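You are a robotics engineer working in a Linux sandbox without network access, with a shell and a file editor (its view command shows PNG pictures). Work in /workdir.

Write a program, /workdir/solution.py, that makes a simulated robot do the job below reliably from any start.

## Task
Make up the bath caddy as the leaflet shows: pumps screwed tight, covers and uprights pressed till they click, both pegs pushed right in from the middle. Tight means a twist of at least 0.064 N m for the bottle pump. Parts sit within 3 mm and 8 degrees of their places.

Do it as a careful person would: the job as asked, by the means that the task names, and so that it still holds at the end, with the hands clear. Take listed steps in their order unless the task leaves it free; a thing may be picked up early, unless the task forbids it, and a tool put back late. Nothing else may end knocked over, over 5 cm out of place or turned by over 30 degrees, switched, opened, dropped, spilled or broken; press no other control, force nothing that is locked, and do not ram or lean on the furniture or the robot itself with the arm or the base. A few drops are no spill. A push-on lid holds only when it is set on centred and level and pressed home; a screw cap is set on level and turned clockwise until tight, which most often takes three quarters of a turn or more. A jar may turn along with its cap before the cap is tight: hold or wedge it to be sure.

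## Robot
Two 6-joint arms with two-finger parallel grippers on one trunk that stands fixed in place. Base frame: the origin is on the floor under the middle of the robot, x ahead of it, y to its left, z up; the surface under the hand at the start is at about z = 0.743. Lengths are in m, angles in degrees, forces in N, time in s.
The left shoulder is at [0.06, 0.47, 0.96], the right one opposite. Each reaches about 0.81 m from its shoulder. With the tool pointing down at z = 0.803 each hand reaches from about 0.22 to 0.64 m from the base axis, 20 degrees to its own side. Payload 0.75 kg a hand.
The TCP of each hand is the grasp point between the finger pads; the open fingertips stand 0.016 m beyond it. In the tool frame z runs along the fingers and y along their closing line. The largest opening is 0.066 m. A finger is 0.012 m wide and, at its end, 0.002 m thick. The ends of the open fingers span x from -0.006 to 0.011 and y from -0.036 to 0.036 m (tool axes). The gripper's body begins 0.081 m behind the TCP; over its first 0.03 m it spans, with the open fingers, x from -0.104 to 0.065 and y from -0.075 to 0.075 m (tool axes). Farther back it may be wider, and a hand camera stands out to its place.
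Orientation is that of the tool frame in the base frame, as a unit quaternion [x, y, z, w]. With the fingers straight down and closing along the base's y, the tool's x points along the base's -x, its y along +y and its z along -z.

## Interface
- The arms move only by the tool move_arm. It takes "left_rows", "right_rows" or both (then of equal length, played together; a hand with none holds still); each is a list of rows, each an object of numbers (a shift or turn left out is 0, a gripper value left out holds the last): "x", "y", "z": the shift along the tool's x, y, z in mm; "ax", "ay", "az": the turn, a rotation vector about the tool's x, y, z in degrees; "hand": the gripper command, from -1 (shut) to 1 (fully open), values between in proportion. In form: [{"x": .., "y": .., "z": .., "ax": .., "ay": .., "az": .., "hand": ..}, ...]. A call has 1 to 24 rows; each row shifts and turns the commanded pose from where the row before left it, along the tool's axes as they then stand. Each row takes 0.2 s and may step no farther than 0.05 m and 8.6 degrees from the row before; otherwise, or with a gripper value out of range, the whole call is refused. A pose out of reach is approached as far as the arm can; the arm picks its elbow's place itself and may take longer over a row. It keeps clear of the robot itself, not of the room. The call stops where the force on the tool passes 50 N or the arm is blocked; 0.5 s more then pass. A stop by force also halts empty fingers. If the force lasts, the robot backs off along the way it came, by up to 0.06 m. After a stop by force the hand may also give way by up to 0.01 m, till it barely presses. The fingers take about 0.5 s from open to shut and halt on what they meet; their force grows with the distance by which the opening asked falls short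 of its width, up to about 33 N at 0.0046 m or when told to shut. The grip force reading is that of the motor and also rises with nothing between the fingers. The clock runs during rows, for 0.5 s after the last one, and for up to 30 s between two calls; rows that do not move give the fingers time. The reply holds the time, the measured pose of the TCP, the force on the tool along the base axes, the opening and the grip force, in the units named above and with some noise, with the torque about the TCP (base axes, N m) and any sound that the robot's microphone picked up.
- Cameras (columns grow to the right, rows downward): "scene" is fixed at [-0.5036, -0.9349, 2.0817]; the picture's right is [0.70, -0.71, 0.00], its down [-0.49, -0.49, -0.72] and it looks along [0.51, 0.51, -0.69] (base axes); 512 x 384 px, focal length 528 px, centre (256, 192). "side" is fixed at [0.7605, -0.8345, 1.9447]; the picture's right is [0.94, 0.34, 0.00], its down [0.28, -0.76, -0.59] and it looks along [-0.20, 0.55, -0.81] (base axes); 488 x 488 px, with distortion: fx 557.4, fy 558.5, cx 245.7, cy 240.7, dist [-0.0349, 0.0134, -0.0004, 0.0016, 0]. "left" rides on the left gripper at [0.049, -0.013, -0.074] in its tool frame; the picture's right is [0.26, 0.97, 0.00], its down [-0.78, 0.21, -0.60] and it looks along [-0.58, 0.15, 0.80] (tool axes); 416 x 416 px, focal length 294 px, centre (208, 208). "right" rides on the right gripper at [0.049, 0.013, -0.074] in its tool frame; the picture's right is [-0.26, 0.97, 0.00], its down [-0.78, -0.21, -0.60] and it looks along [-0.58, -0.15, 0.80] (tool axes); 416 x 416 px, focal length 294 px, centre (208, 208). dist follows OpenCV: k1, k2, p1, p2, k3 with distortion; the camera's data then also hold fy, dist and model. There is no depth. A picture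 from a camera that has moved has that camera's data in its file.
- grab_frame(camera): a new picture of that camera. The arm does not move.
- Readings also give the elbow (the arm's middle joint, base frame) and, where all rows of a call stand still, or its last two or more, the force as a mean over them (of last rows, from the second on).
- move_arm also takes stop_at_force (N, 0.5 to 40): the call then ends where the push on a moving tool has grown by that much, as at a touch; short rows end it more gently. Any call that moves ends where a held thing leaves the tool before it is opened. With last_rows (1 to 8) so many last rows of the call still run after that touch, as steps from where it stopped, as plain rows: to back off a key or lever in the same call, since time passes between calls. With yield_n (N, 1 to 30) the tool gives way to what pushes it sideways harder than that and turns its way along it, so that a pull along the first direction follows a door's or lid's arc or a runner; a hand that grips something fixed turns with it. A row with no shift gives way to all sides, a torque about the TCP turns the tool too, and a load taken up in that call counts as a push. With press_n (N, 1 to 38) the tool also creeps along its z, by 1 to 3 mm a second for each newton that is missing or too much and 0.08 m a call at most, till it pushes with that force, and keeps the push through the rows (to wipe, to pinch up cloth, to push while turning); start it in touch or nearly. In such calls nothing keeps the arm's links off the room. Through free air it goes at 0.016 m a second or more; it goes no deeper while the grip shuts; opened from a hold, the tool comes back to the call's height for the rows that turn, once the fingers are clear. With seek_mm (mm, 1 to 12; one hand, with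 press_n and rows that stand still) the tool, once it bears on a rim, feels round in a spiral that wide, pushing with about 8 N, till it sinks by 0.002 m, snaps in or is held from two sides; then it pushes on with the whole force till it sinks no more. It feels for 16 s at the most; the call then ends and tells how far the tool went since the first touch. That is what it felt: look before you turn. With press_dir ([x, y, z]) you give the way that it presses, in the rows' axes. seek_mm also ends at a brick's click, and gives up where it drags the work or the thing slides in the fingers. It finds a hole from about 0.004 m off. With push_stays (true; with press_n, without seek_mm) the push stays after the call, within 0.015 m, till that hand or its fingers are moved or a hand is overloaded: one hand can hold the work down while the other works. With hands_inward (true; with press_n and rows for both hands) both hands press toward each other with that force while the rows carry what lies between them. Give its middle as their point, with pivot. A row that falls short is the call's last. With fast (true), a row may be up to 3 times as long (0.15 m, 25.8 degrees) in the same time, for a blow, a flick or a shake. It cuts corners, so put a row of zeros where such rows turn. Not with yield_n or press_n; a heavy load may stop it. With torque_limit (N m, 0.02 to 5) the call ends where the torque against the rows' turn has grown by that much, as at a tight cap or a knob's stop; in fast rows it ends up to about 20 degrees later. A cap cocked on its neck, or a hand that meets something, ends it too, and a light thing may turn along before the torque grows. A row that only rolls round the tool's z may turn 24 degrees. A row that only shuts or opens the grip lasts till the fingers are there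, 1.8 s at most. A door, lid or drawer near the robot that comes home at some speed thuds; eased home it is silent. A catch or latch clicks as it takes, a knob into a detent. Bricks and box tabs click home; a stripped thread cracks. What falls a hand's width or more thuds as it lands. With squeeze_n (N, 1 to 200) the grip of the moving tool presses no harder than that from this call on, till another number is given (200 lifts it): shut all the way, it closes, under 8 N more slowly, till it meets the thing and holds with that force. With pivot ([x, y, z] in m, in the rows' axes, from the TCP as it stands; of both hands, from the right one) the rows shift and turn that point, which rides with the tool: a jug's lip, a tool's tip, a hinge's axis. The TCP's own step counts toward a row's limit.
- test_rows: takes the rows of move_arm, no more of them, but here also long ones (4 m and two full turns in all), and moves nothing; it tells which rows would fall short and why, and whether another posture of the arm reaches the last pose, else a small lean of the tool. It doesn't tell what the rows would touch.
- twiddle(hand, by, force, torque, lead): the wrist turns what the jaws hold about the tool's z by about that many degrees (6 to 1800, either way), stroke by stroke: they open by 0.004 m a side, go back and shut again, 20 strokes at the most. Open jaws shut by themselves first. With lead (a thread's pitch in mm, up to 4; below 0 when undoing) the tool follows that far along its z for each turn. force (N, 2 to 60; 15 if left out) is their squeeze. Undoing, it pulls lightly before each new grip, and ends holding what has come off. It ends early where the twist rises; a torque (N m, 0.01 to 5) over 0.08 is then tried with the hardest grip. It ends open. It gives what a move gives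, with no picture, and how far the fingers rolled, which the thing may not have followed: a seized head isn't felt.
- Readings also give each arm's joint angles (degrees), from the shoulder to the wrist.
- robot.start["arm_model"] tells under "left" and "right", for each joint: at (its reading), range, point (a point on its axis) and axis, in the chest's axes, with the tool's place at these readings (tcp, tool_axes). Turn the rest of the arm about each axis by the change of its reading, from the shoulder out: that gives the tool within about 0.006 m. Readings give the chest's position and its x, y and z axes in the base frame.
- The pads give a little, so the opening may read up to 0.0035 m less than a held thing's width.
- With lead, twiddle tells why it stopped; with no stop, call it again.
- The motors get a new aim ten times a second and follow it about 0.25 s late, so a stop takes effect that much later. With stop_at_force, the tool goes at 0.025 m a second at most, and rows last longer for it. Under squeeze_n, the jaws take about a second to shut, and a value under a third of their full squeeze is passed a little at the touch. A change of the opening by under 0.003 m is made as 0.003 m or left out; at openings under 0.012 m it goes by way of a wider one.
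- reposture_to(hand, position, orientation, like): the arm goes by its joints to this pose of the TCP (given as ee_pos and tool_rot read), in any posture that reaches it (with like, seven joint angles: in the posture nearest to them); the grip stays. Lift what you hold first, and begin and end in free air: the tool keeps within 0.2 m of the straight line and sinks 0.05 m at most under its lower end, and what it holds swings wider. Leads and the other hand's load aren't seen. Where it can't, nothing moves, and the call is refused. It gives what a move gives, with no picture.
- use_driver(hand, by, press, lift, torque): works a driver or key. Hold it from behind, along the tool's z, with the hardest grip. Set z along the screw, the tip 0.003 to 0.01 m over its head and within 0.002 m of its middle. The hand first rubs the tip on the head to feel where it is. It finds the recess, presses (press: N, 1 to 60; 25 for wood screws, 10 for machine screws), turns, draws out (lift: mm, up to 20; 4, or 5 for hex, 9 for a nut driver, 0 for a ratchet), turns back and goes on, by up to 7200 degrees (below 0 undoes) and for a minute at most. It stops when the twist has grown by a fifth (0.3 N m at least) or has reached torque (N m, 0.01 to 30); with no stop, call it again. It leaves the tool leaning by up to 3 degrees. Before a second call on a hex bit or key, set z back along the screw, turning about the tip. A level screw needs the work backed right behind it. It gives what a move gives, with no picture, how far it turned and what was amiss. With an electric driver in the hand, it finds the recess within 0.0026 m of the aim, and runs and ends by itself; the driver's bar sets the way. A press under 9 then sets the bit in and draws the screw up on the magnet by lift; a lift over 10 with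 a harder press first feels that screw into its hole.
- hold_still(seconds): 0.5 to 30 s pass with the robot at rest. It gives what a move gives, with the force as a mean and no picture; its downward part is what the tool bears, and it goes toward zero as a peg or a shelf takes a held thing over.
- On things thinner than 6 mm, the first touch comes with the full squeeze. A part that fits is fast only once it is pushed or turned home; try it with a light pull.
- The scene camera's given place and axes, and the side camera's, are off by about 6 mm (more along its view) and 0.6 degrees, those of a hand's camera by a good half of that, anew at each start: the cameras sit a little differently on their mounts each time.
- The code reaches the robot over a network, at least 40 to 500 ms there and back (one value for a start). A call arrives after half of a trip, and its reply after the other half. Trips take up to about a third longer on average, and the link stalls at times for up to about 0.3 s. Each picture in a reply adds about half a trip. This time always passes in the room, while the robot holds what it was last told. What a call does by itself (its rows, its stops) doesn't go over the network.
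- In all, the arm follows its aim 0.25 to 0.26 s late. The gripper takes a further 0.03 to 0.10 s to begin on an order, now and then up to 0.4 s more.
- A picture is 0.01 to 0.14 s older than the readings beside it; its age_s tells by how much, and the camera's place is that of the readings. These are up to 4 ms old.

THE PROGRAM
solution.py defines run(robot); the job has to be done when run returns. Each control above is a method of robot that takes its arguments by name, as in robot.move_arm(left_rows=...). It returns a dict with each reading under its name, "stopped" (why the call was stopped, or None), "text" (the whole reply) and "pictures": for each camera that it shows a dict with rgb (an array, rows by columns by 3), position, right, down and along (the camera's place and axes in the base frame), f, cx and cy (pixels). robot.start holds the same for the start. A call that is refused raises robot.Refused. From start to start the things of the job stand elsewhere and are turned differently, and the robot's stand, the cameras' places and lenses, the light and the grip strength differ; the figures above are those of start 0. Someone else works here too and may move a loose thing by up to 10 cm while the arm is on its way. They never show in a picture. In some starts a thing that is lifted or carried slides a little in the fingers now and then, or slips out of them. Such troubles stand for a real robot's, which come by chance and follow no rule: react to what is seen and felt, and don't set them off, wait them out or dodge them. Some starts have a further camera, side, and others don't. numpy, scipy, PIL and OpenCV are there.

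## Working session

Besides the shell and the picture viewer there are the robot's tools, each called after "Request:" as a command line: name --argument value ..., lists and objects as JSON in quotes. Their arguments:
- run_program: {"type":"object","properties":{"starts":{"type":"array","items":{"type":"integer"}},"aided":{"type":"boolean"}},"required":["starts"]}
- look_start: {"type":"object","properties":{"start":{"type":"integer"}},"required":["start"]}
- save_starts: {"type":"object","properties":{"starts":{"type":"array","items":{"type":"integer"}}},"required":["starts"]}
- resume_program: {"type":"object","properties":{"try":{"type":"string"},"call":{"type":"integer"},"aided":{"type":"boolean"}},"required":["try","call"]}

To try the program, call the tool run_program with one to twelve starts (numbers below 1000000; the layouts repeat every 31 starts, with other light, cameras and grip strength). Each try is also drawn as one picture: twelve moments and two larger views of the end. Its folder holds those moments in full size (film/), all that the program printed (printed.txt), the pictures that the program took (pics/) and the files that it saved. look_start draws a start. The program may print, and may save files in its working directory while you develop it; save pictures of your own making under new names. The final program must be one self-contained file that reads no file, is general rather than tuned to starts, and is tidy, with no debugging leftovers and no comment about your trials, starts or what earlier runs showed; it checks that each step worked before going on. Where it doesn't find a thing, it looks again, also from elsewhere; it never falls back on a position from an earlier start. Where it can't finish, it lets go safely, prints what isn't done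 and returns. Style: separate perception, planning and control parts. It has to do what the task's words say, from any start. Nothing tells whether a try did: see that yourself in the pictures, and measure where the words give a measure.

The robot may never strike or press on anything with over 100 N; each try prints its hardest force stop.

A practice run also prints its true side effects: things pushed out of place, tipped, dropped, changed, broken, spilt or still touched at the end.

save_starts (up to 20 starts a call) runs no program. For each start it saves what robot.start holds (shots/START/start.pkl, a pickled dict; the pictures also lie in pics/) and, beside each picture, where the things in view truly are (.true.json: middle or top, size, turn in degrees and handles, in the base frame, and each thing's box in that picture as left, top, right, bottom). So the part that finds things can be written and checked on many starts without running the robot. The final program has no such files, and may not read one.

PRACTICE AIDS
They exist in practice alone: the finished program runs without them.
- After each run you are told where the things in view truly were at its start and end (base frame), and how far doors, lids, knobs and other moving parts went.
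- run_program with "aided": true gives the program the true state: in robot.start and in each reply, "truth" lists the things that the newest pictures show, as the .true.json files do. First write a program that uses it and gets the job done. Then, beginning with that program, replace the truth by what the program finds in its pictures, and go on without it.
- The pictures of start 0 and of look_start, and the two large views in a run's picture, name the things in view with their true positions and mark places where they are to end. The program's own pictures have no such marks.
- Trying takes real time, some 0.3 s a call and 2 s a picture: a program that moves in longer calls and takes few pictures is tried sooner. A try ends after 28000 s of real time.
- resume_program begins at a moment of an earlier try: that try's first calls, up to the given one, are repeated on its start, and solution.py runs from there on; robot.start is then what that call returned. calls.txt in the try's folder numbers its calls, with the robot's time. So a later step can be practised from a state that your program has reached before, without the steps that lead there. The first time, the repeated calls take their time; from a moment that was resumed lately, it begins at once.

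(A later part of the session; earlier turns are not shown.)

```bash
cd /workdir && cat src/90_task.py
```

```text
# ======================================================================================================
# The task
# ======================================================================================================

TRIES = 8
AWKWARD = 7                 # the cost of a hold that is used only if no better one can be brought about


class Job(Handler):
    """Follows the leaflet step by step, and recovers when a step goes wrong."""

    def __init__(self, robot, world):
        super().__init__(robot, world)
        self.setbacks = (Trouble, robot.Refused)
        self.finished = set()
        self.under_way = None       # the part that was last moved toward a place

    def persist(self, tries, action, *arguments):
        """Try an action until it says that it is done; returns whether it came to that."""
        for _ in range(tries):
            try:
                self.tidy_up()
                if action(*arguments):
                    return True
            except self.setbacks as setback:
                print(f"Trying again: {setback}.")
                dev("TROUBLE", setback) #DEV
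        return False

    def tidy_up(self):
        """Get the hands empty and clear, and the scene known."""
        world = self.world
        for arm in self.arms.values():
            thing = arm.load
            if thing and arm.shut:
                arm.load = None
                world.lose(thing)
            self.back_out(arm)
            if arm.load:
                self.put_down(arm, plan_unloading(world, arm))
                world.doubts.append(thing.middle)
        self.clear_doubts()

    def get_bearings(self):
        if self.world.mat: return True #DEV
        self.survey()
        base = self.world.base
        base.pose = max(base.pose @ turn("z", [0, 180]), key=lambda pose: pose[0, 0] - pose[1, 0])
        return True

    def carry_out(self, move, place=None):
        """Pick a thing up and put it in its place, or else down on the table; returns the arm if it was placed."""
        thing, take = move.thing, move.take
        dev("MOVE", thing.kind.name, take.hand, take.grasp, "final" if move.final else "via", "cost", take.cost, move.cost, "at", thing.middle / MM, "tilt", angle_between(take.tool[:3, 2], -UP), "q", take.posture.round()) #DEV
        self.world.failures[thing.kind, take.hand, take.grasp] += 1
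        arm, placing = self.pick(thing, take), place and move.final
        if placing:
            self.insert(arm, place)
        else:
            self.put_down(arm, move.destination)
        self.world.failures[thing.kind, take.hand, take.grasp] -= 1
        return arm if placing else None

    def clear_away(self, things, coming):
        """Move one of the things to a spot that the coming ones leave free."""
        move = next(filter(None, (plan_clearing(self.world, thing, coming) for thing in things)), None)
        if move:
            self.carry_out(move)
        return bool(move)

    def station_base(self):
        """One move toward having the base where the hands can do everything at it; True once it is there."""
        world, base = self.world, self.world.base
        stations, takes = stations_for_base(world), takes_of(world, base) or takes_of(world, base, skewed=True)
        for pose, blockers in stations:
            if np.array_equal(pose, base.pose):
                return True
            leaves = holds(world, base.kind, pose, TABLE_RISE)
            if best_pair(takes, leaves)[0] < least_cost(takes) + 4:
                if not blockers:
                    cost, take, _ = best_pair(takes, leaves)
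                    self.carry_out(Move(base, take, pose, cost, False))
                    return False
                if self.clear_away(blockers, [Thing(base.kind, pose)]):
                    return False
        raise Trouble("there is no room for the base within reach")

    def fetch_early(self):
        """One move toward having no part where the filled caddy would hem it in; True once there is none."""
        world = self.world
        return not any(self.draw_in([thing]) or self.clear_away([thing], world.parts_before(thing))
                       for thing in world.loose if will_be_hemmed_in(world, thing))

    def plan_filling(self, place):
        """The best move that brings some loose part toward a place, or None."""
        world = self.world
        for skewed in (False, True):
            choices = {thing: takes_of(world, thing, skewed) for thing in world.spares(place)}
            order = {thing: least_cost(takes) - 9 * (thing is self.under_way) for thing, takes in choices.items()}
            if place.part == "upright":         # a standing upright may bar the way to the other one
                order = {thing: order[thing] - 100 * reach_to(thing.middle) for thing in order}
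            for thing, takes in sorted(choices.items(), key=lambda choice: order[choice[0]]):
                move = takes and plan_move(world, thing, takes, world.landing(place), place.rise(world.scale))
                if move:
                    return move
        return None

    def draw_in(self, things, bearable=AWKWARD):
        """Drag one of the things into the open if taking it where it lies costs more than is bearable."""
        world = self.world
        for thing in things:
            drag = least_cost(takes_of(world, thing)) > bearable and world.failures[thing.kind] < 4 and plan_drag(world, thing)
            if drag:
                world.failures[thing.kind] += 1
                self.drag(thing, drag)
                return True
        return False

    def make_way(self, place):
        """Clear away something that keeps the fingers from a place or from a part for it."""
        world = self.world
        for thing in world.spares(place):
            for found in (holds(world, thing.kind, thing.pose, pick_rise(thing)),
                          holds(world, thing.kind, world.landing(place), place.rise(world.scale)),
                          skewed_holds(world, thing, pick_rise(thing))):
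                if self.clear_away(*in_the_way(world, thing, found)):
                    return True
        return False

    def fill(self, place):
        """One move toward having the right part in a place; True once it is there."""
        world = self.world
        if world.occupant(place):
            return True
        if self.draw_in(world.spares(place)):
            return False
        move = self.plan_filling(place)
        if (not move or move.take.cost > AWKWARD) and self.make_way(place):
            return False
        if not move:
            if not self.draw_in(world.spares(place), 0):
                self.search()
            return False
        thing = self.under_way = move.thing
        clicks = self.arms[move.take.hand].clicks
        arm = self.carry_out(move, place)
        if not arm:
            return False
        thing.rest = Rest(firm=False)
        if not self.inspect(arm, thing, place, place.slack):
            raise Trouble(f"the {place} does not sit right")
        thing.place = place
        if not place.fastening or (place.fastening == "press" and arm.clicks > clicks):
            self.finished.add(place)
        return True

    def complete(self, place):
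        """Fill a place and fasten its part; True once both are done."""
        if self.fill(place) and place not in self.finished:
            fasten = {"screw": self.screw_tight, "press": self.press_home, "squeeze": self.squeeze_home}[place.fastening]
            if not fasten(self.world.occupant(place)):
                raise Trouble(f"the {place} is not fast yet")
            self.finished.add(place)
        return place in self.finished

    def make_up_caddy(self):
        if not self.persist(3, self.get_bearings):
            return
        checkpoint(self, "survey") #DEV
        if len(self.world.caddy) == 1:
            self.persist(12, self.station_base)
            self.persist(TRIES, self.fetch_early)
        for step in LEAFLET:
            for place in step * 2:
                if place not in self.finished:
                    checkpoint(self, place) #DEV
                    self.persist(TRIES, self.complete, place)
            if not self.finished.issuperset(step):
                return

    def withdraw(self):
        for arm in self.arms.values():
            self.park(arm)
        return True


def run(robot):
    job = Job(robot, World(robot.start))
    job.make_up_caddy()
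    job.persist(4, job.withdraw)
    undone = [str(place) for step in LEAFLET for place in step if place not in job.finished]
    print("Not done: " + ", ".join(undone) + "." if undone else "The caddy is made up.")
```

```bash
cd /workdir && cat src/80_handling.py
```

```text
# ======================================================================================================
# Control: handling the parts
# ======================================================================================================

IN_HAND = np.r_[np.array([2, 0.3, 2]) * MM, np.radians([0.4, 4, 0.4])]     # how a thing can shift between the pads
PECKS = [(0, 0), (0, 0), (0, 0), (0, 1.2), (0, -1.2), (1.2, 0), (-1.2, 0)]  # millimetres off the aim, try by try
THREAD_LEAD = 3.5
RUNNING_TORQUE, TIGHT_TORQUE, STALL_TORQUE = 0.06, 0.12, 0.42
HOLDING_FORCE = 8           # on a pump, so that the caddy does not turn with it


def misfit(thing, pose):
    """By how many millimetres and degrees a thing is off a pose."""
    apart = np.linalg.norm(thing.middle - carry(pose, thing.shape.middle)) / MM
    relative = inverse(pose) @ thing.pose
    spin = wrap(heading(relative[:, 0]), thing.kind.period) if thing.kind.period else 0.0
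    return apart, np.hypot(angle_between(relative[:3, 2], UP), spin)


def sits_at(thing, pose):
    apart, turned = misfit(thing, pose)
    return apart < 2.7 and turned < 6


def between_pads(load_pose, grasp):
    """The pose, near a load's, in which it lies flat and centred between the pads as its grasp has it."""
    offset = unscrew(shift(*-PAD) @ load_pose @ grasp @ shift(*PAD))
    return about(PAD, screw(offset * [1, 0, 1, 0, 1, 0])) @ inverse(grasp)


class Handler(Workplace):
    """Takes things up, puts them down, and fits and fastens them in the caddy."""

    def approach(self, hold):
        arm = self.take_turn(hold.hand)
        self.travel(arm, hold.above, hold.opening)
        return arm

    def sight_thing(self, arm, thing):
        """Fit a thing to a view from just above it, and make sure that it is still where it was."""
        world, view, before = self.world, self.look(arm), thing.pose
        spread = leeway(4, 0.7, spin=6) if thing.rest.firm else leeway(4, 1, 2, 6)
        track([thing], [view], world.others(thing), spread, leeway(4, spin=5), 0.55)
        support = fit_lengthwise(thing, [view], world.others(thing), spread)
        dev("sight", thing.kind.name, support, misfit(thing, before)) #DEV
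        if support < 0.35:
            thing.pose = before
            world.doubts.append(thing.middle)
        world.note_changes(view)
        if world.doubts or misfit(thing, before)[0] > 6 or misfit(thing, before)[1] > 9:
            raise Trouble(f"things have moved at the {thing.kind.name}")
        return thing.pose @ inverse(before)

    def sight_load(self, arm, view, scatter=2):
        """Fit the load's pose in the fingers to their own camera's view; returns its support."""
        thing, frame = arm.load, arm.tool @ shift(*PAD)
        before = thing.pose = arm.tool @ between_pads(arm.load_pose, arm.grasp)
        support = track([thing], [view], self.world.others(thing), IN_HAND, IN_HAND * scatter, 0.6, frame)
        dev("load", support, unscrew(shift(*-PAD) @ inverse(arm.tool) @ thing.pose @ inverse(arm.load_pose) @ shift(*PAD)) * MD, "op", arm.opening / MM) #DEV
        if support < 0.3:
            thing.pose = before
        arm.load_pose = inverse(arm.tool) @ thing.pose
        return support

    def sight_caddy(self, views, place):
        """Fit the caddy, and the parts that a place lies on, to the views; False if they show too little of it."""
        world = self.world
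        if not world.shows(views, place):
            dev("unshown", world.shown) #DEV
            return False
        before = world.base.pose #DEV
        if not world.refit_caddy(views):
            dev("caddy", world.base.score, world.shown) #DEV
            world.doubts.append(world.base.middle)
            raise Trouble("the caddy is not where it was")
        dev("caddy", world.base.score, world.shown, pose_gap(before, world.base.pose) * MD) #DEV
        for view in views:
            world.align(view)
        for host in world.hosts(place):
            before = host.middle #DEV
            world.refit_seated(host, views)
            dev("host", (host.middle - before) / MM) #DEV
        return True

    def watch(self, arm, place):
        """Have the other hand look from the side at how the load stands to its place."""
        world, thing, onlooker = self.world, arm.load, self.arms[OTHER[arm.hand]]
        before = inverse(world.landing(place)) @ thing.pose #DEV
        with world.supposing([solid("gripper", *finger_solids(arm.opening), *BODY_SOLIDS, pose=arm.tool)]):
            views = self.look_at(onlooker, thing, place, 3)
            self.park(onlooker)
            if self.sight_caddy(views, place):
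                spread = IN_HAND + leeway(1, 1, 0.1, 0.1)
                track([thing], views, world.others(thing), spread, spread, 0.6, arm.tool @ shift(*PAD))
                thing.score = fit_lengthwise(thing, views, world.others(thing), leeway(3, 1, 0.3, 0.3))
                if thing.score > 0.4:
                    arm.load_pose = inverse(arm.tool) @ thing.pose
                change = inverse(arm.tool) @ thing.pose @ inverse(world.landing(place) @ before) @ arm.tool #DEV
                dev("watch", thing.score, unscrew(shift(*-PAD) @ change @ shift(*PAD)) * MD, "foot", pose_gap(before, inverse(world.landing(place)) @ thing.pose) * MD) #DEV

    def pick(self, thing, hold):
        """Take a thing and lift it; returns the arm that has it."""
        arm = self.approach(hold)
        goal = self.sight_thing(arm, thing) @ hold.tool
        for stage in shift(*np.outer(hold.way_up, (0.72, 0.36, 0))) @ goal:
            arm.glide(stage, pace=12.0)
            if arm.tool[2, 3] - stage[2, 3] > 5 * MM:
                dev("met", pose_gap(stage, arm.tool) * MD, pose_gap(goal, arm.tool) * MD) #DEV
                raise Trouble(f"the fingers have met something at the {thing.kind.name}")
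        dev("down", pose_gap(goal, arm.tool) * MD, "op", arm.opening / MM, hold.opening / MM) #DEV
        arm.settle(goal, PAD, 1.6 * MM, 2)
        arm.jaws(0, thing.kind.squeeze)
        dev("shut", pose_gap(goal, arm.tool) * MD, "op", arm.opening / MM, hold.width / MM) #DEV
        tools, widths, _ = grasps(thing.kind, self.world.scale)
        if arm.shut:
            self.world.doubts.append(thing.middle)
            raise Trouble(f"the fingers have missed the {thing.kind.name}")
        grasp = arm.grasp = tools[hold.grasp]
        pose = min(alike(thing.kind, thing.pose), key=lambda pose: np.linalg.norm(pose_gap(pose @ grasp, goal)[3:]))
        arm.load, arm.load_pose = thing, between_pads(inverse(arm.tool) @ pose, grasp)
        self.lift(arm, hold)
        square = abs(arm.opening + MM - widths[hold.grasp]) < 2.5 * MM
        if self.sight_load(arm, self.look(arm), 2 if square else 5) < 0.5 and not square:
            raise Trouble(f"the {thing.kind.name} is askew in the fingers")
        return arm

    def lift(self, arm, hold):
        """Lift the load, but let go of it if a light pull does not move it."""
        thing, sidestep = arm.load, plan_sidestep(self.world, arm)
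        start = shift(*sidestep) @ arm.tool
        if sidestep.any():
            dev("SIDESTEP", sidestep / MM) #DEV
            arm.glide(*shift(z=3 * MM) @ [arm.tool, start], pace=8.0, free=False)
        arm.glide(shift(*0.02 * unit(hold.way_up)) @ start, free=False)
        dev("lift", pose_gap(start, arm.tool) * MD) #DEV
        if arm.tool[2, 3] - start[2, 3] < 7 * MM and thing is not self.world.base:
            self.release(arm, hold)
            self.world.doubts.append(thing.middle)
            raise Trouble(f"the {thing.kind.name} does not come up")
        arm.glide(shift(*hold.way_up) @ start)

    def release(self, arm, hold):
        """Let go of the load where it is, and rise clear of it."""
        arm.relax()
        arm.load = None
        arm.jaws(max(hold.opening, arm.opening + 5 * MM))
        arm.glide(shift(*hold.way_up) @ arm.tool)

    def put_down(self, arm, pose):
        """Leave the load on the table at a pose."""
        thing, leave = arm.load, plan_leave(self.world, arm, [pose], TABLE_RISE)
        destination = leave.tool @ arm.load_pose
        self.travel(arm, leave.above)
        self.sight_load(arm, self.look(arm))
        goal = destination @ inverse(arm.load_pose)
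        arm.glide(shift(z=0.03) @ goal, shift(z=-1.5 * MM) @ goal, pace=10.0, free=False)
        dev("put", pose_gap(goal, arm.tool) * MD) #DEV
        self.release(arm, leave)
        thing.pose = shift(*(thing.pose - destination)[:2, 3]) @ destination
        thing.rest = min(thing.kind.rests, key=lambda rest: abs(rest.attitude[2, 2] - destination[2, 2]))

    def drag(self, thing, drag):
        """Stand the fingertips on a thing and drag it over the mat."""
        dev("DRAG", thing.kind.name, drag.hold.hand, "tilt", angle_between(drag.hold.tool[:3, 2], -UP), drag.hold.tool[:3, 3] / MM, pose_gap(thing.pose, drag.outcome) * MD) #DEV
        arm = self.approach(drag.hold)
        self.sight_thing(arm, thing)
        self.world.doubts.append(thing.middle)
        thing.pose = drag.outcome
        self.world.doubts.append(thing.middle)
        for tools in (drag.tools[:1], drag.tools[1:]):
            arm.glide(*shift(z=-8 * MM) @ tools, pace=7.0, free=False)
            dev("dragged", pose_gap(tools[-1], arm.tool) * MD) #DEV
        arm.relax()
        arm.glide(shift(z=TABLE_RISE) @ arm.tool)

    def hover(self, arm, goal):
        arm.glide(goal, pace=8.0)
        arm.settle(goal, carry(arm.load_pose, arm.load.shape.corners), 0.9 * MM)
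        dev("over", pose_gap(goal @ arm.load_pose, arm.load.pose) * MD) #DEV

    def sinks_past(self, arm, goal, gate):
        arm.glide(shift(z=gate - 10 * MM) @ goal, pace=6.0, free=False)
        dev("gate", gate / MM, pose_gap(goal @ arm.load_pose, arm.load.pose) * MD) #DEV
        return arm.tool[2, 3] - goal[2, 3] < gate - 5 * MM

    def rubs_in(self, arm, goal, gate):
        """Rub the load lightly round on the rim that bars it; returns whether it has dropped in."""
        if CFG.get('seek'): #DEV
            arm.relax(); arm.play([REST]*8,press_n=5,seek_mm=5,press_dir=(-arm.tool[2,:3]).tolist()); return arm.tool[2, 3] - goal[2, 3] < gate - 5 * MM #DEV
        height = arm.tool[2, 3] - goal[2, 3] - 2.5 * MM
        spiral = (turn("z", np.linspace(0, 900, 31)) @ shift(np.linspace(2, 5.5, 31) * MM, 0, height))[:, :3, 3]
        arm.follow(posture(arm.hand, shift(*spiral.T) @ goal), pace=4.0, free=False)
        dev("rubbed") #DEV
        return self.sinks_past(arm, goal, gate)

    def lower_through(self, arm, goal, gates):
        """Lower the load to the goal through openings at those heights; returns the height of one that bars it."""
        for gate in gates:
            if gate == gates[-1] and CFG.get('off'): a = self.world.rng.uniform(0, 6.3); goal = shift(CFG['off'] * np.cos(a), CFG['off'] * np.sin(a)) @ goal #DEV
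            self.hover(arm, shift(z=gate + 5 * MM) @ goal)
            if not (self.sinks_past(arm, goal, gate) or (gate == gates[-1] and self.rubs_in(arm, goal, gate))):
                return gate
        arm.glide(shift(z=-3 * MM) @ goal, pace=6.0, free=False)
        dev("bottom", pose_gap(goal @ arm.load_pose, arm.load.pose) * MD) #DEV
        return None

    def slide_in(self, arm, goal, way):
        """Set the load down at the goal, and slide it a way from there."""
        self.hover(arm, shift(z=5 * MM) @ goal)
        arm.glide(shift(z=0.5 * MM) @ goal, pace=6.0, free=False)
        dev("landed", pose_gap(goal @ arm.load_pose, arm.load.pose) * MD) #DEV
        arm.glide(shift(*way - 0.5 * MM * UP) @ goal, pace=4.0, free=False)
        dev("slid", 1.0, pose_gap(goal @ arm.load_pose, arm.load.pose) * MD) #DEV

    def insert(self, arm, place):
        """Bring the load into its place and let go of it there."""
        world, thing, size = self.world, arm.load, MM * self.world.scale
        leave = plan_leave(world, arm, [world.landing(place)], place.rise(world.scale))
        facing = inverse(world.landing(place)) @ leave.tool @ arm.load_pose
        gates = [gate * size for gate in place.gates]
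        self.travel(arm, leave.above)
        view = self.look(arm)
        sure = self.sight_load(arm, view) > 0.5 and self.sight_caddy([view], place) and not place.short
        for attempt, (x, y) in enumerate(PECKS):
            if attempt or not sure:
                self.watch(arm, place)
            goal, barred = world.landing(place) @ shift(x * MM, y * MM) @ facing @ inverse(arm.load_pose), None
            if place.short:
                self.slide_in(arm, goal, 0.8 * (world.seat(place) - world.landing(place))[:3, 3])
            else:
                barred = self.lower_through(arm, goal, gates)
            if not barred:
                self.release(arm, leave)
                return
            arm.glide(shift(z=barred + 8 * MM) @ goal, pace=8.0)
            gates = [gate for gate in gates if gate <= barred]
            if thing.kind.name == "cover" and attempt and len(gates) == len(place.gates):
                arm.load_pose = inverse(arm.tool) @ end_for_end(thing)
                arm.grasp = inverse(arm.load_pose)
                raise Trouble("the cover is upside down")
        raise Trouble(f"the {place} does not go in")

    def inspect(self, arm, thing, place, slack=0.0):
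        """Whether a thing is seen to sit in a place, or to be short of that by no more than the slack."""
        world, others, views = self.world, self.world.others(thing), [self.look(arm)]
        shown = self.sight_caddy(views, place)
        thing.pose = world.nearest_seat(place, thing.pose, slack)
        support = shown and fit_things([thing], views, others, leeway(1.5, 1, 2, 2))
        dev("inspect", support, misfit(thing, world.nearest_seat(place, thing.pose, slack)), (inverse(world.seat(place)) @ thing.pose)[:3, 3] / MM) #DEV
        if support < 0.55 or not sits_at(thing, world.nearest_seat(place, thing.pose, slack)):
            views = self.look_at(arm, thing, place, 3)
            self.sight_caddy(views, place)
            support = track([thing], views, others, leeway(3, 3, 5, 5), leeway(6, 8, 8, 8), 0.6)
            dev("inspect more", support, misfit(thing, world.nearest_seat(place, thing.pose, slack)), (inverse(world.seat(place)) @ thing.pose)[:3, 3] / MM) #DEV
            if support < 0.35:
                world.lose(thing)
                raise Trouble(f"the {thing.kind.name} is not where it was put")
        seat = world.nearest_seat(place, thing.pose, slack)
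        if not sits_at(thing, seat):
            return False
        thing.pose = seat
        world.refit_seated(thing, views)
        return True

    def press_home(self, thing, forces=(10, 17, 24, 31, 38)):
        """Press a thing down with the fingertips, harder and harder till it clicks; returns whether it did."""
        hold = plan_press(self.world, thing)
        on_thing = inverse(thing.pose) @ hold.tool
        arm = self.approach(hold)
        self.sight_caddy([self.look(arm)], thing.place)
        goal, clicks = thing.pose @ on_thing, arm.clicks
        arm.glide(shift(z=5 * MM) @ goal, pace=10.0)
        arm.settle(shift(z=5 * MM) @ goal, PAD, 1.4 * MM, 2)
        arm.glide(shift(z=-2 * MM) @ goal, pace=4.0, free=False)
        for force in forces:
            if arm.clicks > clicks or np.linalg.norm((arm.tool - goal)[:3, 3]) > 6 * MM:
                break
            arm.bear_down(goal, force)
            dev("press", force, pose_gap(goal, arm.tool) * MD, arm.reply[arm.hand + "_force"]) #DEV
        arm.relax()
        arm.glide(shift(*hold.way_up) @ arm.tool)
        return self.inspect(arm, thing, thing.place) and arm.clicks > clicks

    def twist(self, arm, sweep, pace, torque):
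        """Bear down on what the fingers hold and turn it clockwise; returns whether it resisted with that torque."""
        width, count = arm.opening, int(np.ceil(sweep / 54))
        arm.bear_down(arm.tool, HOLDING_FORCE)
        resisted = any(arm.roll(sweep / count, pace, THREAD_LEAD, torque_limit=torque)
                       or arm.torque > STALL_TORQUE or abs(arm.opening - width) > 0.6 * MM for _ in range(count))
        dev("twist", arm.torque, arm.reply[arm.hand + "_force"], (arm.opening - width) / MM) #DEV
        arm.relax()
        return resisted

    def screw_tight(self, pump):
        """Turn a pump stroke by stroke till it is tight; returns whether it then sits on its bottle."""
        world = self.world
        arm = self.approach(plan_stroke(world, pump)[0])
        views = [self.look(arm)]
        self.sight_caddy(views, pump.place)
        fit_things([pump], views, world.others(pump), leeway(1.5, 0.5))
        hold, sweep = plan_stroke(world, pump)
        grip, lowest = hold.tool, hold.tool[2, 3] - (pump.pose - world.seat(pump.place))[2, 3]
        turned, snug, tight = 0.0, False, False
        arm.glide(shift(z=0.04) @ grip, grip, pace=12.0)
        for _ in range(12):
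            arm.settle(grip, np.zeros(3), MM)
            arm.jaws(0)
            roll, gripped = arm.motors[5], abs(arm.opening - hold.width) < 3 * MM
            dev("grip", pose_gap(grip, arm.tool) * MD, arm.opening / MM) #DEV
            if gripped and snug:
                snug = tight = self.twist(arm, 36, 3, TIGHT_TORQUE)
            elif gripped:
                snug = self.twist(arm, sweep, 8, RUNNING_TORQUE)
            stroke = arm.motors[5] - roll
            turned += stroke
            dev("stroke", stroke, turned, snug, tight, pose_gap(grip, arm.tool)[:3] / MM, arm.opening / MM) #DEV
            arm.jaws(hold.opening)
            if tight or turned > 1300 or not gripped:
                break
            grip = shift(z=max(-THREAD_LEAD * MM * stroke / 360, lowest - grip[2, 3])) @ grip
            arm.roll(-stroke, 22)
        arm.glide(shift(*hold.way_up) @ arm.tool)
        return self.inspect(arm, pump, pump.place) and tight

    def squeeze_home(self, peg):
        """Squeeze a peg right into its upright; returns whether its head then touches the tenon."""
        world = self.world
        hold = plan_squeeze(world, peg)
        on_peg = inverse(peg.pose) @ hold.tool
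        arm = self.approach(hold)
        self.sight_caddy([self.look(arm)], peg.place)
        goal = peg.pose @ on_peg
        arm.glide(shift(z=0.02) @ goal, goal, pace=8.0)
        arm.settle(goal, PAD, MM)
        arm.jaws(0)
        gap = arm.opening - 33.4 * MM * world.scale
        dev("squeezed", pose_gap(goal, arm.tool) * MD, gap / MM) #DEV
        arm.jaws(hold.opening)
        arm.glide(shift(*hold.way_up) @ arm.tool)
        peg.pose = world.seat(peg.place) @ shift(-max(gap, 0.0))
        return self.inspect(arm, peg, peg.place) and abs(gap + MM) < 2 * MM
```

```bash
cd /workdir && tools/brief 037_start37 60; echo ------; tools/brief 037_start30 40; echo -----; tools/brief 037_start49 40
```

```text
700 1441s ===== back left cover cpu 111 real 1479
700 1441s MOVE cover left 8 final cost 0.94 2.06 at [427.7 182.2 765.7] tilt 30.0 q [-50 33 108 51 34 -102]
723 1490s    >> stopped in row 7 (left hand): the held thing left the tool
724 1491s TROUBLE the left arm was stopped (stopped in row 7 (left hand): the held thing left the tool; the commanded pose is now 
726 1499s    >> heard: thud
747 1535s MOVE cover left 10 final cost 0.43 2.13 at [459 257 765.7] tilt 15.0 q [-34 31 106 20 34 -63]
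759 1561s TROUBLE the caddy is not where it was
796 1643s MOVE cover left 8 final cost 1.70 2.84 at [509.4 394.2 765.7] tilt 30.0 q [-20 30 115 58 26 -99]
828 1704s TROUBLE the cover is not where it was put
843 1733s MOVE cover left 8 final cost 1.57 2.71 at [457.3 88.3 791.9] tilt 30.0 q [-32 52 62 -32 71 106]
875 1801s TROUBLE the cover is not where it was put
890 1830s MOVE cover left 8 final cost 1.55 2.67 at [371.2 244.8 765.7] tilt 30.0 q [-49 38 97 25 67 -143]
921 1893s TROUBLE the cover is not where it was put
936 1923s MOVE cover left 6 final cost 1.41 2.10 at [393.1 322.4 765.7] tilt 45.0 q [0 35 113 -51 60 145]
972 2001s TROUBLE the cover is not where it was put
987 2036s MOVE cover left 3 final cost 1.64 2.05 at [503.5 35.1 771.2] tilt 15.0 q [-46 58 49 5 59 -18]
1001 2066s TROUBLE the caddy is not where it was
1040 2159s MOVE cover left 0 final cost 0.07 0.17 at [402.3 170.3 771.2] tilt 0.00 q [-41 35 93 -0 52 -1]
1074 2239s TROUBLE the cover is not where it was put
1074 2239s ===== back right cover cpu 245 real 2172
1091 2280s MOVE cover right 36 final cost 3.82 6.09 at [577.1 -37.1 765.7] tilt 33.2 q [44 59 55 -17 35 96]
1105 2312s TROUBLE the caddy is not where it was
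1147 2406s MOVE cover right 10 final cost 0.43 2.10 at [443.5 -229.2 765.7] tilt 15.0 q [28 30 108 17 30 -48]
1161 2436s TROUBLE the caddy is not where it was
1237 2597s ===== front left cover cpu 300 real 2470
1237 2597s MOVE cover left 6 final cost 5.10 5.76 at [605 55.7 765.7] tilt 45.0 q [-46 62 55 50 38 -75]
1246 2620s TROUBLE the fingers have met something at the cover
1289 2707s ===== front right cover cpu 313 real 2578
1307 2746s MOVE cover right 10 final cost 1.11 2.84 at [467.2 -173.2 765.7] tilt 15.0 q [39 36 96 -9 34 28]
1310 2750s TROUBLE things have moved at the cover
1310 2750s MOVE cover right 11 final cost 0.15 2.85 at [465.8 -166.7 766] tilt 15.0 q [40 36 97 -10 34 -151]
1348 2847s TROUBLE the cover is upside down
------
173 360s ===== front black soap cpu 76 real 351
149 314s MOVE token right 2 final cost 0.19 0.32 at [607.3 -369.9 766.4] tilt 15.4 q [4 52 62 17 66 90]
174 362s TROUBLE search
243 505s TROUBLE search
311 655s TROUBLE search
378 807s TROUBLE search
444 955s TROUBLE search
526 1131s MOVE black soap right 189 final cost 9.05 11.5 at [758.9 -261.4 759] tilt 48.3 q [19 66 46 -22 21 4]
536 1148s TROUBLE the black soap is askew in the fingers
559 1193s MOVE black soap right 160 final cost 1.29 2.05 at [633.1 -127.4 759] tilt 30.0 q [25 63 46 23 49 132]
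564 1202s TROUBLE the fingers have met something at the black soap
933 1954s ===== front left pump cpu 220 real 1656
934 1956s MOVE pump left 14 via cost 0.22 5.63 at [637.1 433.9 743.4] tilt 13.6 q [-2 56 61 -7 51 -156]
940 1973s TROUBLE things have moved at the pump
1160 2424s ===== back right cover cpu 242 real 2142
1160 2424s MOVE cover left 4 final cost 0.34 0.67 at [429.2 335.8 754.8] tilt 30.0 q [-31 41 92 22 71 33]
1193 2486s TROUBLE the back right cover does not sit right
-----
452 883s ===== back right pump cpu 100 real 821
452 883s MOVE pump left 2 final cost 0.51 0.73 at [476.4 341.8 795.4] tilt 7.97 q [-16 32 90 -2 66 -16]
483 941s TROUBLE the back right pump does not sit right
648 1262s ===== front right pump cpu 121 real 1237
701 1374s MOVE pump left 10 final cost 0.47 2.34 at [367.4 339.1 751.7] tilt 16.0 q [-11 27 118 -21 44 133]
703 1378s TROUBLE things have moved at the pump
1026 2004s ===== handle cpu 171 real 1937
977 1906s MOVE upright right 290 final cost 0.69 1.39 at [681.1 -176.7 831.8] tilt 44.9 q [32 51 55 -38 41 -124]
1026 2004s TROUBLE search
1089 2141s TROUBLE search
1154 2275s TROUBLE search
1220 2412s TROUBLE search
1285 2540s TROUBLE search
1367 2708s MOVE handle left 66 final cost 4.47 6.28 at [334.8 -179.7 743.3] tilt 30.0 q [-62 66 44 -18 44 -144]
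1374 2723s TROUBLE the fingers have met something at the handle
```

```bash
cd /workdir && cat src/35_parts.py
```

```text
# ======================================================================================================
# The kit, drawn in millimetres at its nominal size; each part's z points up as it sits in the caddy
# ======================================================================================================

@dataclass(eq=False)
class Rest:
    """A way in which a thing can lie or stand."""
    attitude: np.ndarray = field(default_factory=shift)
    period: float = 360     # it looks the same again after this turn about the vertical; 0 if it is round
    lift: float = 0         # height of its lowest point over the table
    hidden: float = 0       # height up to which a rack may hide it
    firm: bool = True       # whether a flat face fixes its height and tilt


@dataclass(eq=False)
class Pinch:
    """A place where the fingers can take a thing."""
    point: tuple
    axis: str               # the thing's axis along which the fingers close
    width: float
    cost: float = 0.0
    spin: float = 0.0       # turn of that axis about the thing's z
    sunk: bool = False      # whether the fingers reach it through pockets


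@dataclass(eq=False)
class Kind:
    """A sort of thing: how it looks, how it can lie and how it is held."""
    name: str
    shape: Shape
    colours: tuple
    period: float           # it is the same again after this turn about its z; 0 if it is round
    rests: tuple
    pinches: tuple = ()
    squeeze: float = 200


@dataclass(eq=False)
class Thing:
    kind: Kind
    pose: np.ndarray
    rest: Rest = None
    score: float = 0.0      # how well the pictures last bore it out
    place: "Place" = None   # where it sits, once it is part of the caddy

    @property
    def shape(self):
        return self.kind.shape

    @property
    def middle(self):
        return carry(self.pose, self.shape.middle)

    @property
    def corners(self):
        return carry(self.pose, self.shape.corners)

    def distance(self, points):
        return self.shape.distance(carry(inverse(self.pose), points))


def alike(kind, pose):
    """The poses in which a thing fills the same space in the same way."""
    return pose @ turn("z", np.arange(0, 360, kind.period or 15))


def solid(name, *solids, pose=np.eye(4)):
    """A thing that is known by its outline alone."""
    return Thing(Kind(name, Shape(solids, pitch=500), (), 360, ()), pose)


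def base_kind():
    rims = [rim(0, 0, 49.8, 9.5, 26)]
    for s in (-1, 1):
        rims += [rim(108 * s, 0, 13, 27, 26), rim(0, 38 * s, 51.8, 29.7, 26)]
        rims += [rim(62 * s, 38 * t, 43.8, 43.8, 26) for t in (-1, 1)]
    shape = Shape([block(256.3, 140.3, (0, 28))], rims, 6)
    return Kind("base", shape, ("wood",), 360, (Rest(period=180),), (Pinch((0, 0, 19), "y", 46.3, sunk=True),))


def pump_rack_kind():
    holes = [rim(x, 0, 9.5, 9.5, 66) for _, x in SLOTS["pump rack"]]
    shape = Shape([block(250.5, 36.2, (0, 66))], holes, 6)
    return Kind("pump rack", shape, ("wood", "brown", "orange"), 180, (Rest(period=180),))


def token_rack_kind():
    slots = [rim(-85, 0, 14.5, 28.4, 25.5), rim(-20, 0, 14.5, 28.4, 25.5), rim(65, 0, 52, 12.4, 25.5)]
    shape = Shape([block(230.3, 52.2, (0, 25.7))], slots, 6)
    return Kind("token rack", shape, ("wood", "brown", "orange"), 360, (Rest(),))


def token_kind():
    shape = Shape([np.vstack([block(48, 8, (0, 58)), block(2, 8, (58, 69.7))])], pitch=3)
    rests = (Rest(period=180, lift=4, hidden=28, firm=False), Rest(turn("x", 90)))
    pinches = (Pinch((0, 0, 52), "y", 8), Pinch((0, 0, 44), "x", 48, 1.0), Pinch((0, 5, 44), "x", 48, 1.6))
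    return Kind("token", shape, ("orange", "yellow", "brown", "red", "wood"), 180, rests, pinches)


def soap_kind(colour):
    rests = (Rest(period=180), Rest(turn("x", 90), 180), Rest(turn("y", 90), 180))
    pinches = (*(Pinch((x, 0, 44), "y", 28, abs(x) / 8) for x in (0, -16, 16)), Pinch((0, 0, 44), "x", 49.8, 0.4))
    return Kind(f"{colour} soap", Shape([block(49.8, 28, (0, 59.4))]), (colour,), 180, rests, pinches, 18)


def bottle_kind(colour):
    shape = Shape([block(41, 41, (0, 65.7)), drum(31.5, 65.7, 73.7), drum(18.4, 73.7, 87.8)], [circle(12.2, 87.8)])
    pinches = (Pinch((0, 0, 52), "y", 42), Pinch((0, 0, 60), "y", 42, 0.5),
               *(Pinch((0, 0, 83), "y", 18.4, 2.0, spin) for spin in range(0, 90, 15)))
    return Kind(f"{colour} bottle", shape, (colour,), 90, (Rest(period=90), Rest(turn("x", 90))), pinches, 18)


def pump_kind():
    shape = Shape([drum(4.2, 0, 59), drum(26.4, 59, 76.2), drum(8.2, 76.2, 83), drum(16, 83, 97.2)], pitch=3)
    rests = (Rest(period=0, lift=6.5, hidden=66, firm=False), Rest(turn("y", 91), firm=False),
             Rest(turn("y", 104), firm=False))
    pinches = (Pinch((0, 0, 68.5), "y", 26), Pinch((0, 0, 72), "y", 26, 0.4),
               *(Pinch((0, 0, z), "y", 4.2, 4.5 - z / 20) for z in (8, 25, 42)))
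    return Kind("pump", shape, ("white",), 0, rests, pinches, 18)


def cover_kind():
    rests = (Rest(period=0), Rest(turn("y", 90), 180))
    pinches = tuple(Pinch((0, 0, z), "y", 38.2, cost) for z, cost in ((36, 0), (24, 0.4), (11, 1.5)))
    return Kind("cover", Shape([drum(38.6, 0, 50.4)]), ("white",), 0, rests, pinches, 7)


def upright_kind():
    hole = [np.c_[np.full(4, 5.8 * s), rim(0, 163.6, 9.5, 9.3, 0)[::s, :2]] for s in (-1, 1)]
    shape = Shape([block(11.7, 26.1, (0, 22)), block(15.8, 34.2, (22, 147)), block(11.6, 24.2, (147, 176.5))], hole, 3)
    rests = (Rest(turn("y", 90)), Rest(period=180, hidden=28, firm=False), Rest(turn("x", 90)))
    pinches = (*(Pinch((0, 0, z), "y", 34, abs(z - 110) / 50) for z in (35, 62, 90, 115, 137)),
               *(Pinch((0, 0, z), "x", 16, (130 - z) / 50) for z in (35, 65, 100, 130)),
               Pinch((0, 0, 10), "y", 26, 3), Pinch((0, 0, 165), "y", 24, 2))
    return Kind("upright", shape, ("wood",), 180, rests, pinches)


def handle_kind():
    slots = [rim(108 * s, 0, 13.4, 25.2, 11.8) for s in (-1, 1)]
    pinches = tuple(Pinch((x, 0, 6.5), "y", 38, abs(x) / 30) for x in (0, -25, 25))
    return Kind("handle", Shape([block(260, 38, (0, 11.8))], slots, 5), ("brown",), 180, (Rest(period=180),), pinches)


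def peg_kind():
    shank = np.vstack([block((0, 18.3), 8.1, (0, 8)), block((18.3, 24.9), 4.1, (0, 4))])
    shape = Shape([block((-21.8, 0), 13.9, (0, 16.2)), shank], pitch=2)
    rests = (Rest(), Rest(turn("x", 90)), Rest(turn("x", -90)), Rest(turn("x", 180)))
    return Kind("peg", shape, ("red",), 360, rests, (Pinch((-14, 0, 11), "y", 14), Pinch((-12, 0, 8), "z", 16.2)))


SLOTS = {"pump rack": [("pump", 65.2 * i) for i in (-1.5, -0.5, 0.5, 1.5)],
         "token rack": [("upright", -85), ("upright", -20), ("token", 65)]}
KINDS = {kind.name: kind for kind in (
    base_kind(), pump_rack_kind(), token_rack_kind(), handle_kind(),
    *map(bottle_kind, ("yellow", "green", "pink", "blue")), *map(soap_kind, ("black", "orange")),
    upright_kind(), token_kind(), peg_kind(), cover_kind(), pump_kind())}
COUNT = {"upright": 2, "peg": 2, "pump": 4, "cover": 4}


@dataclass(eq=False)
class Place:
    """Where the leaflet puts a part: x runs along the base to the right, y to its back."""
    part: str
    position: tuple
    gates: tuple            # heights over the landing at which the part has to enter something on its way down
    host: str = "base"      # what it goes into or onto
    fastening: str = ""
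    spin: float = 0
    proud: float = 0        # how much higher it lands than it sits once it is screwed or pressed home
    short: float = 0        # how far back along its own x it lands, to be slid home from there

    def __str__(self):
        x, y, _ = np.sign(self.position).astype(int)
        return " ".join(filter(None, [("", "back", "front")[y], ("", "right", "left")[x], self.part]))

    @property
    def slack(self):
        """How far, along its own axes, the part may be short of its seat for its fastening to take it home."""
        return np.array([-20, 0, 0] if self.short else [0, 0, 6.5 * bool(self.fastening)]) * MM

    def seat(self, scale):
        return shift(*np.array(self.position) * MM * scale) @ turn("z", self.spin)

    def rise(self, scale):
        """From how high over its landing the part comes straight down."""
        return (max(self.gates, default=18) * scale + 18) * MM


BOTTLE_POCKETS = {"blue": (-62, 38), "pink": (62, 38), "green": (-62, -38), "yellow": (62, -38)}
LEAFLET = (
    [Place("token", (0, 0, 6.3), (22,))],
    [Place("black soap", (0, -38, 6.3), (22,)), Place("orange soap", (0, 38, 6.3), (22,))],
    [Place(f"{colour} bottle", (*pocket, 6.3), (22,)) for colour, pocket in BOTTLE_POCKETS.items()],
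    [Place("pump", (*pocket, 21), (67, 8), "bottle", "screw", proud=6) for pocket in BOTTLE_POCKETS.values()],
    [Place("cover", (*pocket, 74.2), (43, 22), "bottle", "press", proud=0.8) for pocket in BOTTLE_POCKETS.values()],
    [Place("upright", (108 * s, 0, 6), (21,), "base", "press", proud=1) for s in (-1, 1)],
    [Place("handle", (0, 0, 153), (30,), "upright")],
    [Place("peg", (102.2 * s, 0, 164.8), (), "upright", "squeeze", spin=90 - 90 * s, short=31) for s in (-1, 1)],
)


def finger_solids(opening):
    """The two fingers in the tool frame (mm), for an opening in metres."""
    sections = [block(x, y, (z, z)) for x, y, z in (
        ((-1.5, 8.5), (0, 1.2), 16.6), ((-17, 16.5), (3.5, 19.5), -24), ((-26, 29), (5.5, 26), -44),
        ((-29, 29), (5.5, 26), -56), ((-22, 22), (5.5, 26), -73))]
    pieces = [np.vstack(pair) + [0, opening / MM / 2, 0] for pair in zip(sections, sections[1:])]
    return [piece * [1, s, 1] for piece in pieces for s in (-1, 1)]
```

```bash
cd /workdir && cat tools/lg; tools/lg 037_start37 690 835 | cut -c1-170 | head -120; cat tools/film
```

```text
#!/bin/bash
# lg RUN from to [grep -E pattern]
awk -v a=$2 -v b=$3 '$1>=a && $1<=b' /workdir/runs/$1/log.txt | cut -d' ' -f1,3- | cut -c1-120 | grep -E "${4:-.}" | grep -v "stops so far: [0-9]*, the hardest at [0-9]* N$"
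693 grip [0.1 0.8 -1.1 -0 -0.2 0.2] 23.2
695    >> stopped in row 3 (right hand): the torque grew by the amount asked
696 twist 0.05 [-0.1 -1 0.8] 0.00
697 stroke 4.76 847.1 True True [-0.2 0.4 -1.4] 23.2
700 caddy 0.65 247 [-0.7 -0.3 -1.6 -0.4 0.2 -0]
700 host [0.9 0.4 -0]
700 inspect 0.81 [1.4 0.4] [0.6 -0.8 0.5]
700 ===== back left cover cpu 111 real 1479
700 MOVE cover left 8 final cost 0.94 2.06 at [427.7 182.2 765.7] tilt 30.0 q [-50 33 108 51 34 -102]
705 sight cover 0.89 [0.2 0.1]
708 down [-0.3 -0.3 0.3 0.1 0.1 -0.4] op 51.5 50.8
709 shut [-0.2 -0.9 0.1 -0.1 0.1 -0.3] op 35.7 35.8
710 lift [-0.1 0.4 19.8 0.2 0 -0.1]
713 load 0.87 [0.1 0.1 -0.2 -0.1 0.4 -0.2] op 35.7
715 load 0.85 [0 0 -0.2 -0 -0.1 -0] op 35.7
715 caddy 0.70 125 [-0.1 -0.3 0.2 0.3 -0 0.2]
715 host [-0.2 -0.2 0]
716 over [-0.5 0.3 -0.1 -0 0.4 0.1]
717 gate 40.3 [1 -2 35.1 -0.7 0 0.3]
721 over [0.6 -1.8 5.8 -0.7 0.1 0.2]
722 gate 20.6 [0.2 -1.1 13.7 -0.6 -0.2 -0.2]
723    >> stopped in row 7 (left hand): the held thing left the tool
724 TROUBLE the left arm was stopped (stopped in row 7 (left hand): the held thing left the tool; the commanded pose is 
726    >> heard: thud
727 load 0.51 [-8.2 0.6 1.3 -0 2.8 0.9] op 23.5
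728 put [1.6 1.8 0.8 0.7 -0.1 -0.5]
747 MOVE cover left 10 final cost 0.43 2.13 at [459 257 765.7] tilt 15.0 q [-34 31 106 20 34 -63]
749 sight cover 0.91 [0.5 0.2]
752 down [-1.3 0.1 -0.6 0 0.2 -0.1] op 60.0 59.8
753 shut [-2.1 1.8 -2.8 0.2 0.2 0.2] op 34.7 35.8
754 lift [-0.3 0.1 19 0 0.3 0.3]
757 load 0.87 [-0 0.1 0.7 -0 -0.3 -0] op 34.7
759 load 0.87 [0 -0.1 0.1 -0 -0.2 -0.1] op 34.7
759 caddy 0.38 219
759 TROUBLE the caddy is not where it was
761 load 0.88 [-0 0 0.3 0 -0.7 0.2] op 34.7
762 put [0.8 -0.7 1.4 0.1 -0.2 -0.3]
796 MOVE cover left 8 final cost 1.70 2.84 at [509.4 394.2 765.7] tilt 30.0 q [-20 30 115 58 26 -99]
798 sight cover 0.89 [0.5 0]
802 down [0.4 -0.2 -0.7 0.1 0 -0.1] op 59.6 59.8
803 shut [0.2 -1 -1.2 -0.3 0.1 0.4] op 34.7 35.8
804 lift [-1.5 0.5 18.3 0.2 0.6 -0.1]
806 load 0.84 [0.2 -0 0.2 -0 1.2 -0] op 34.7
808 load 0.78 [0 0.1 0.3 -0 -0.7 -0.1] op 34.7
808 caddy 0.59 100 [-0.1 -0.1 -0.2 0.1 -0.1 -0.1]
808 host [-0.6 -0.3 0]
810 over [0.1 0.5 0.1 0 0 0.1]
811 gate 40.3 [0.4 0.7 29.5 0.2 0.1 0.2]
814 over [0.2 -0.2 -0.8 -0.1 0.1 -0]
815 gate 20.6 [-0.4 0.7 10.7 0.2 0 0.1]
816 bottom [0.2 0 -4 0.2 0.2 0.1]
821 caddy 0.60 229 [0.5 0.3 -0 0.1 0.1 -0.1]
821 host [0.7 -0.2 -0]
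821 inspect 0.28 [2.4 0.6] [-2.2 -0.1 -0.1]
828 caddy 0.59 632 [-0.5 -0.1 0.3 -0 0.1 0.1]
828 host [-0.2 0.1 0]
828 inspect more 0.18 [2.9 11.5] [-2.3 -5.1 0.9]
828 TROUBLE the cover is not where it was put
#!/usr/bin/env python3
# film RUN i j k... -> tmp/m.png
import cv2,glob,sys,numpy as np
f=sorted(glob.glob(f'/workdir/runs/{sys.argv[1]}/film/*.png'))
print([x.split('/')[-1] for x in f])
cv2.imwrite('/workdir/tmp/m.png',np.hstack([cv2.imread(f[int(i)])[:,53:587] for i in sys.argv[2:]]))
```

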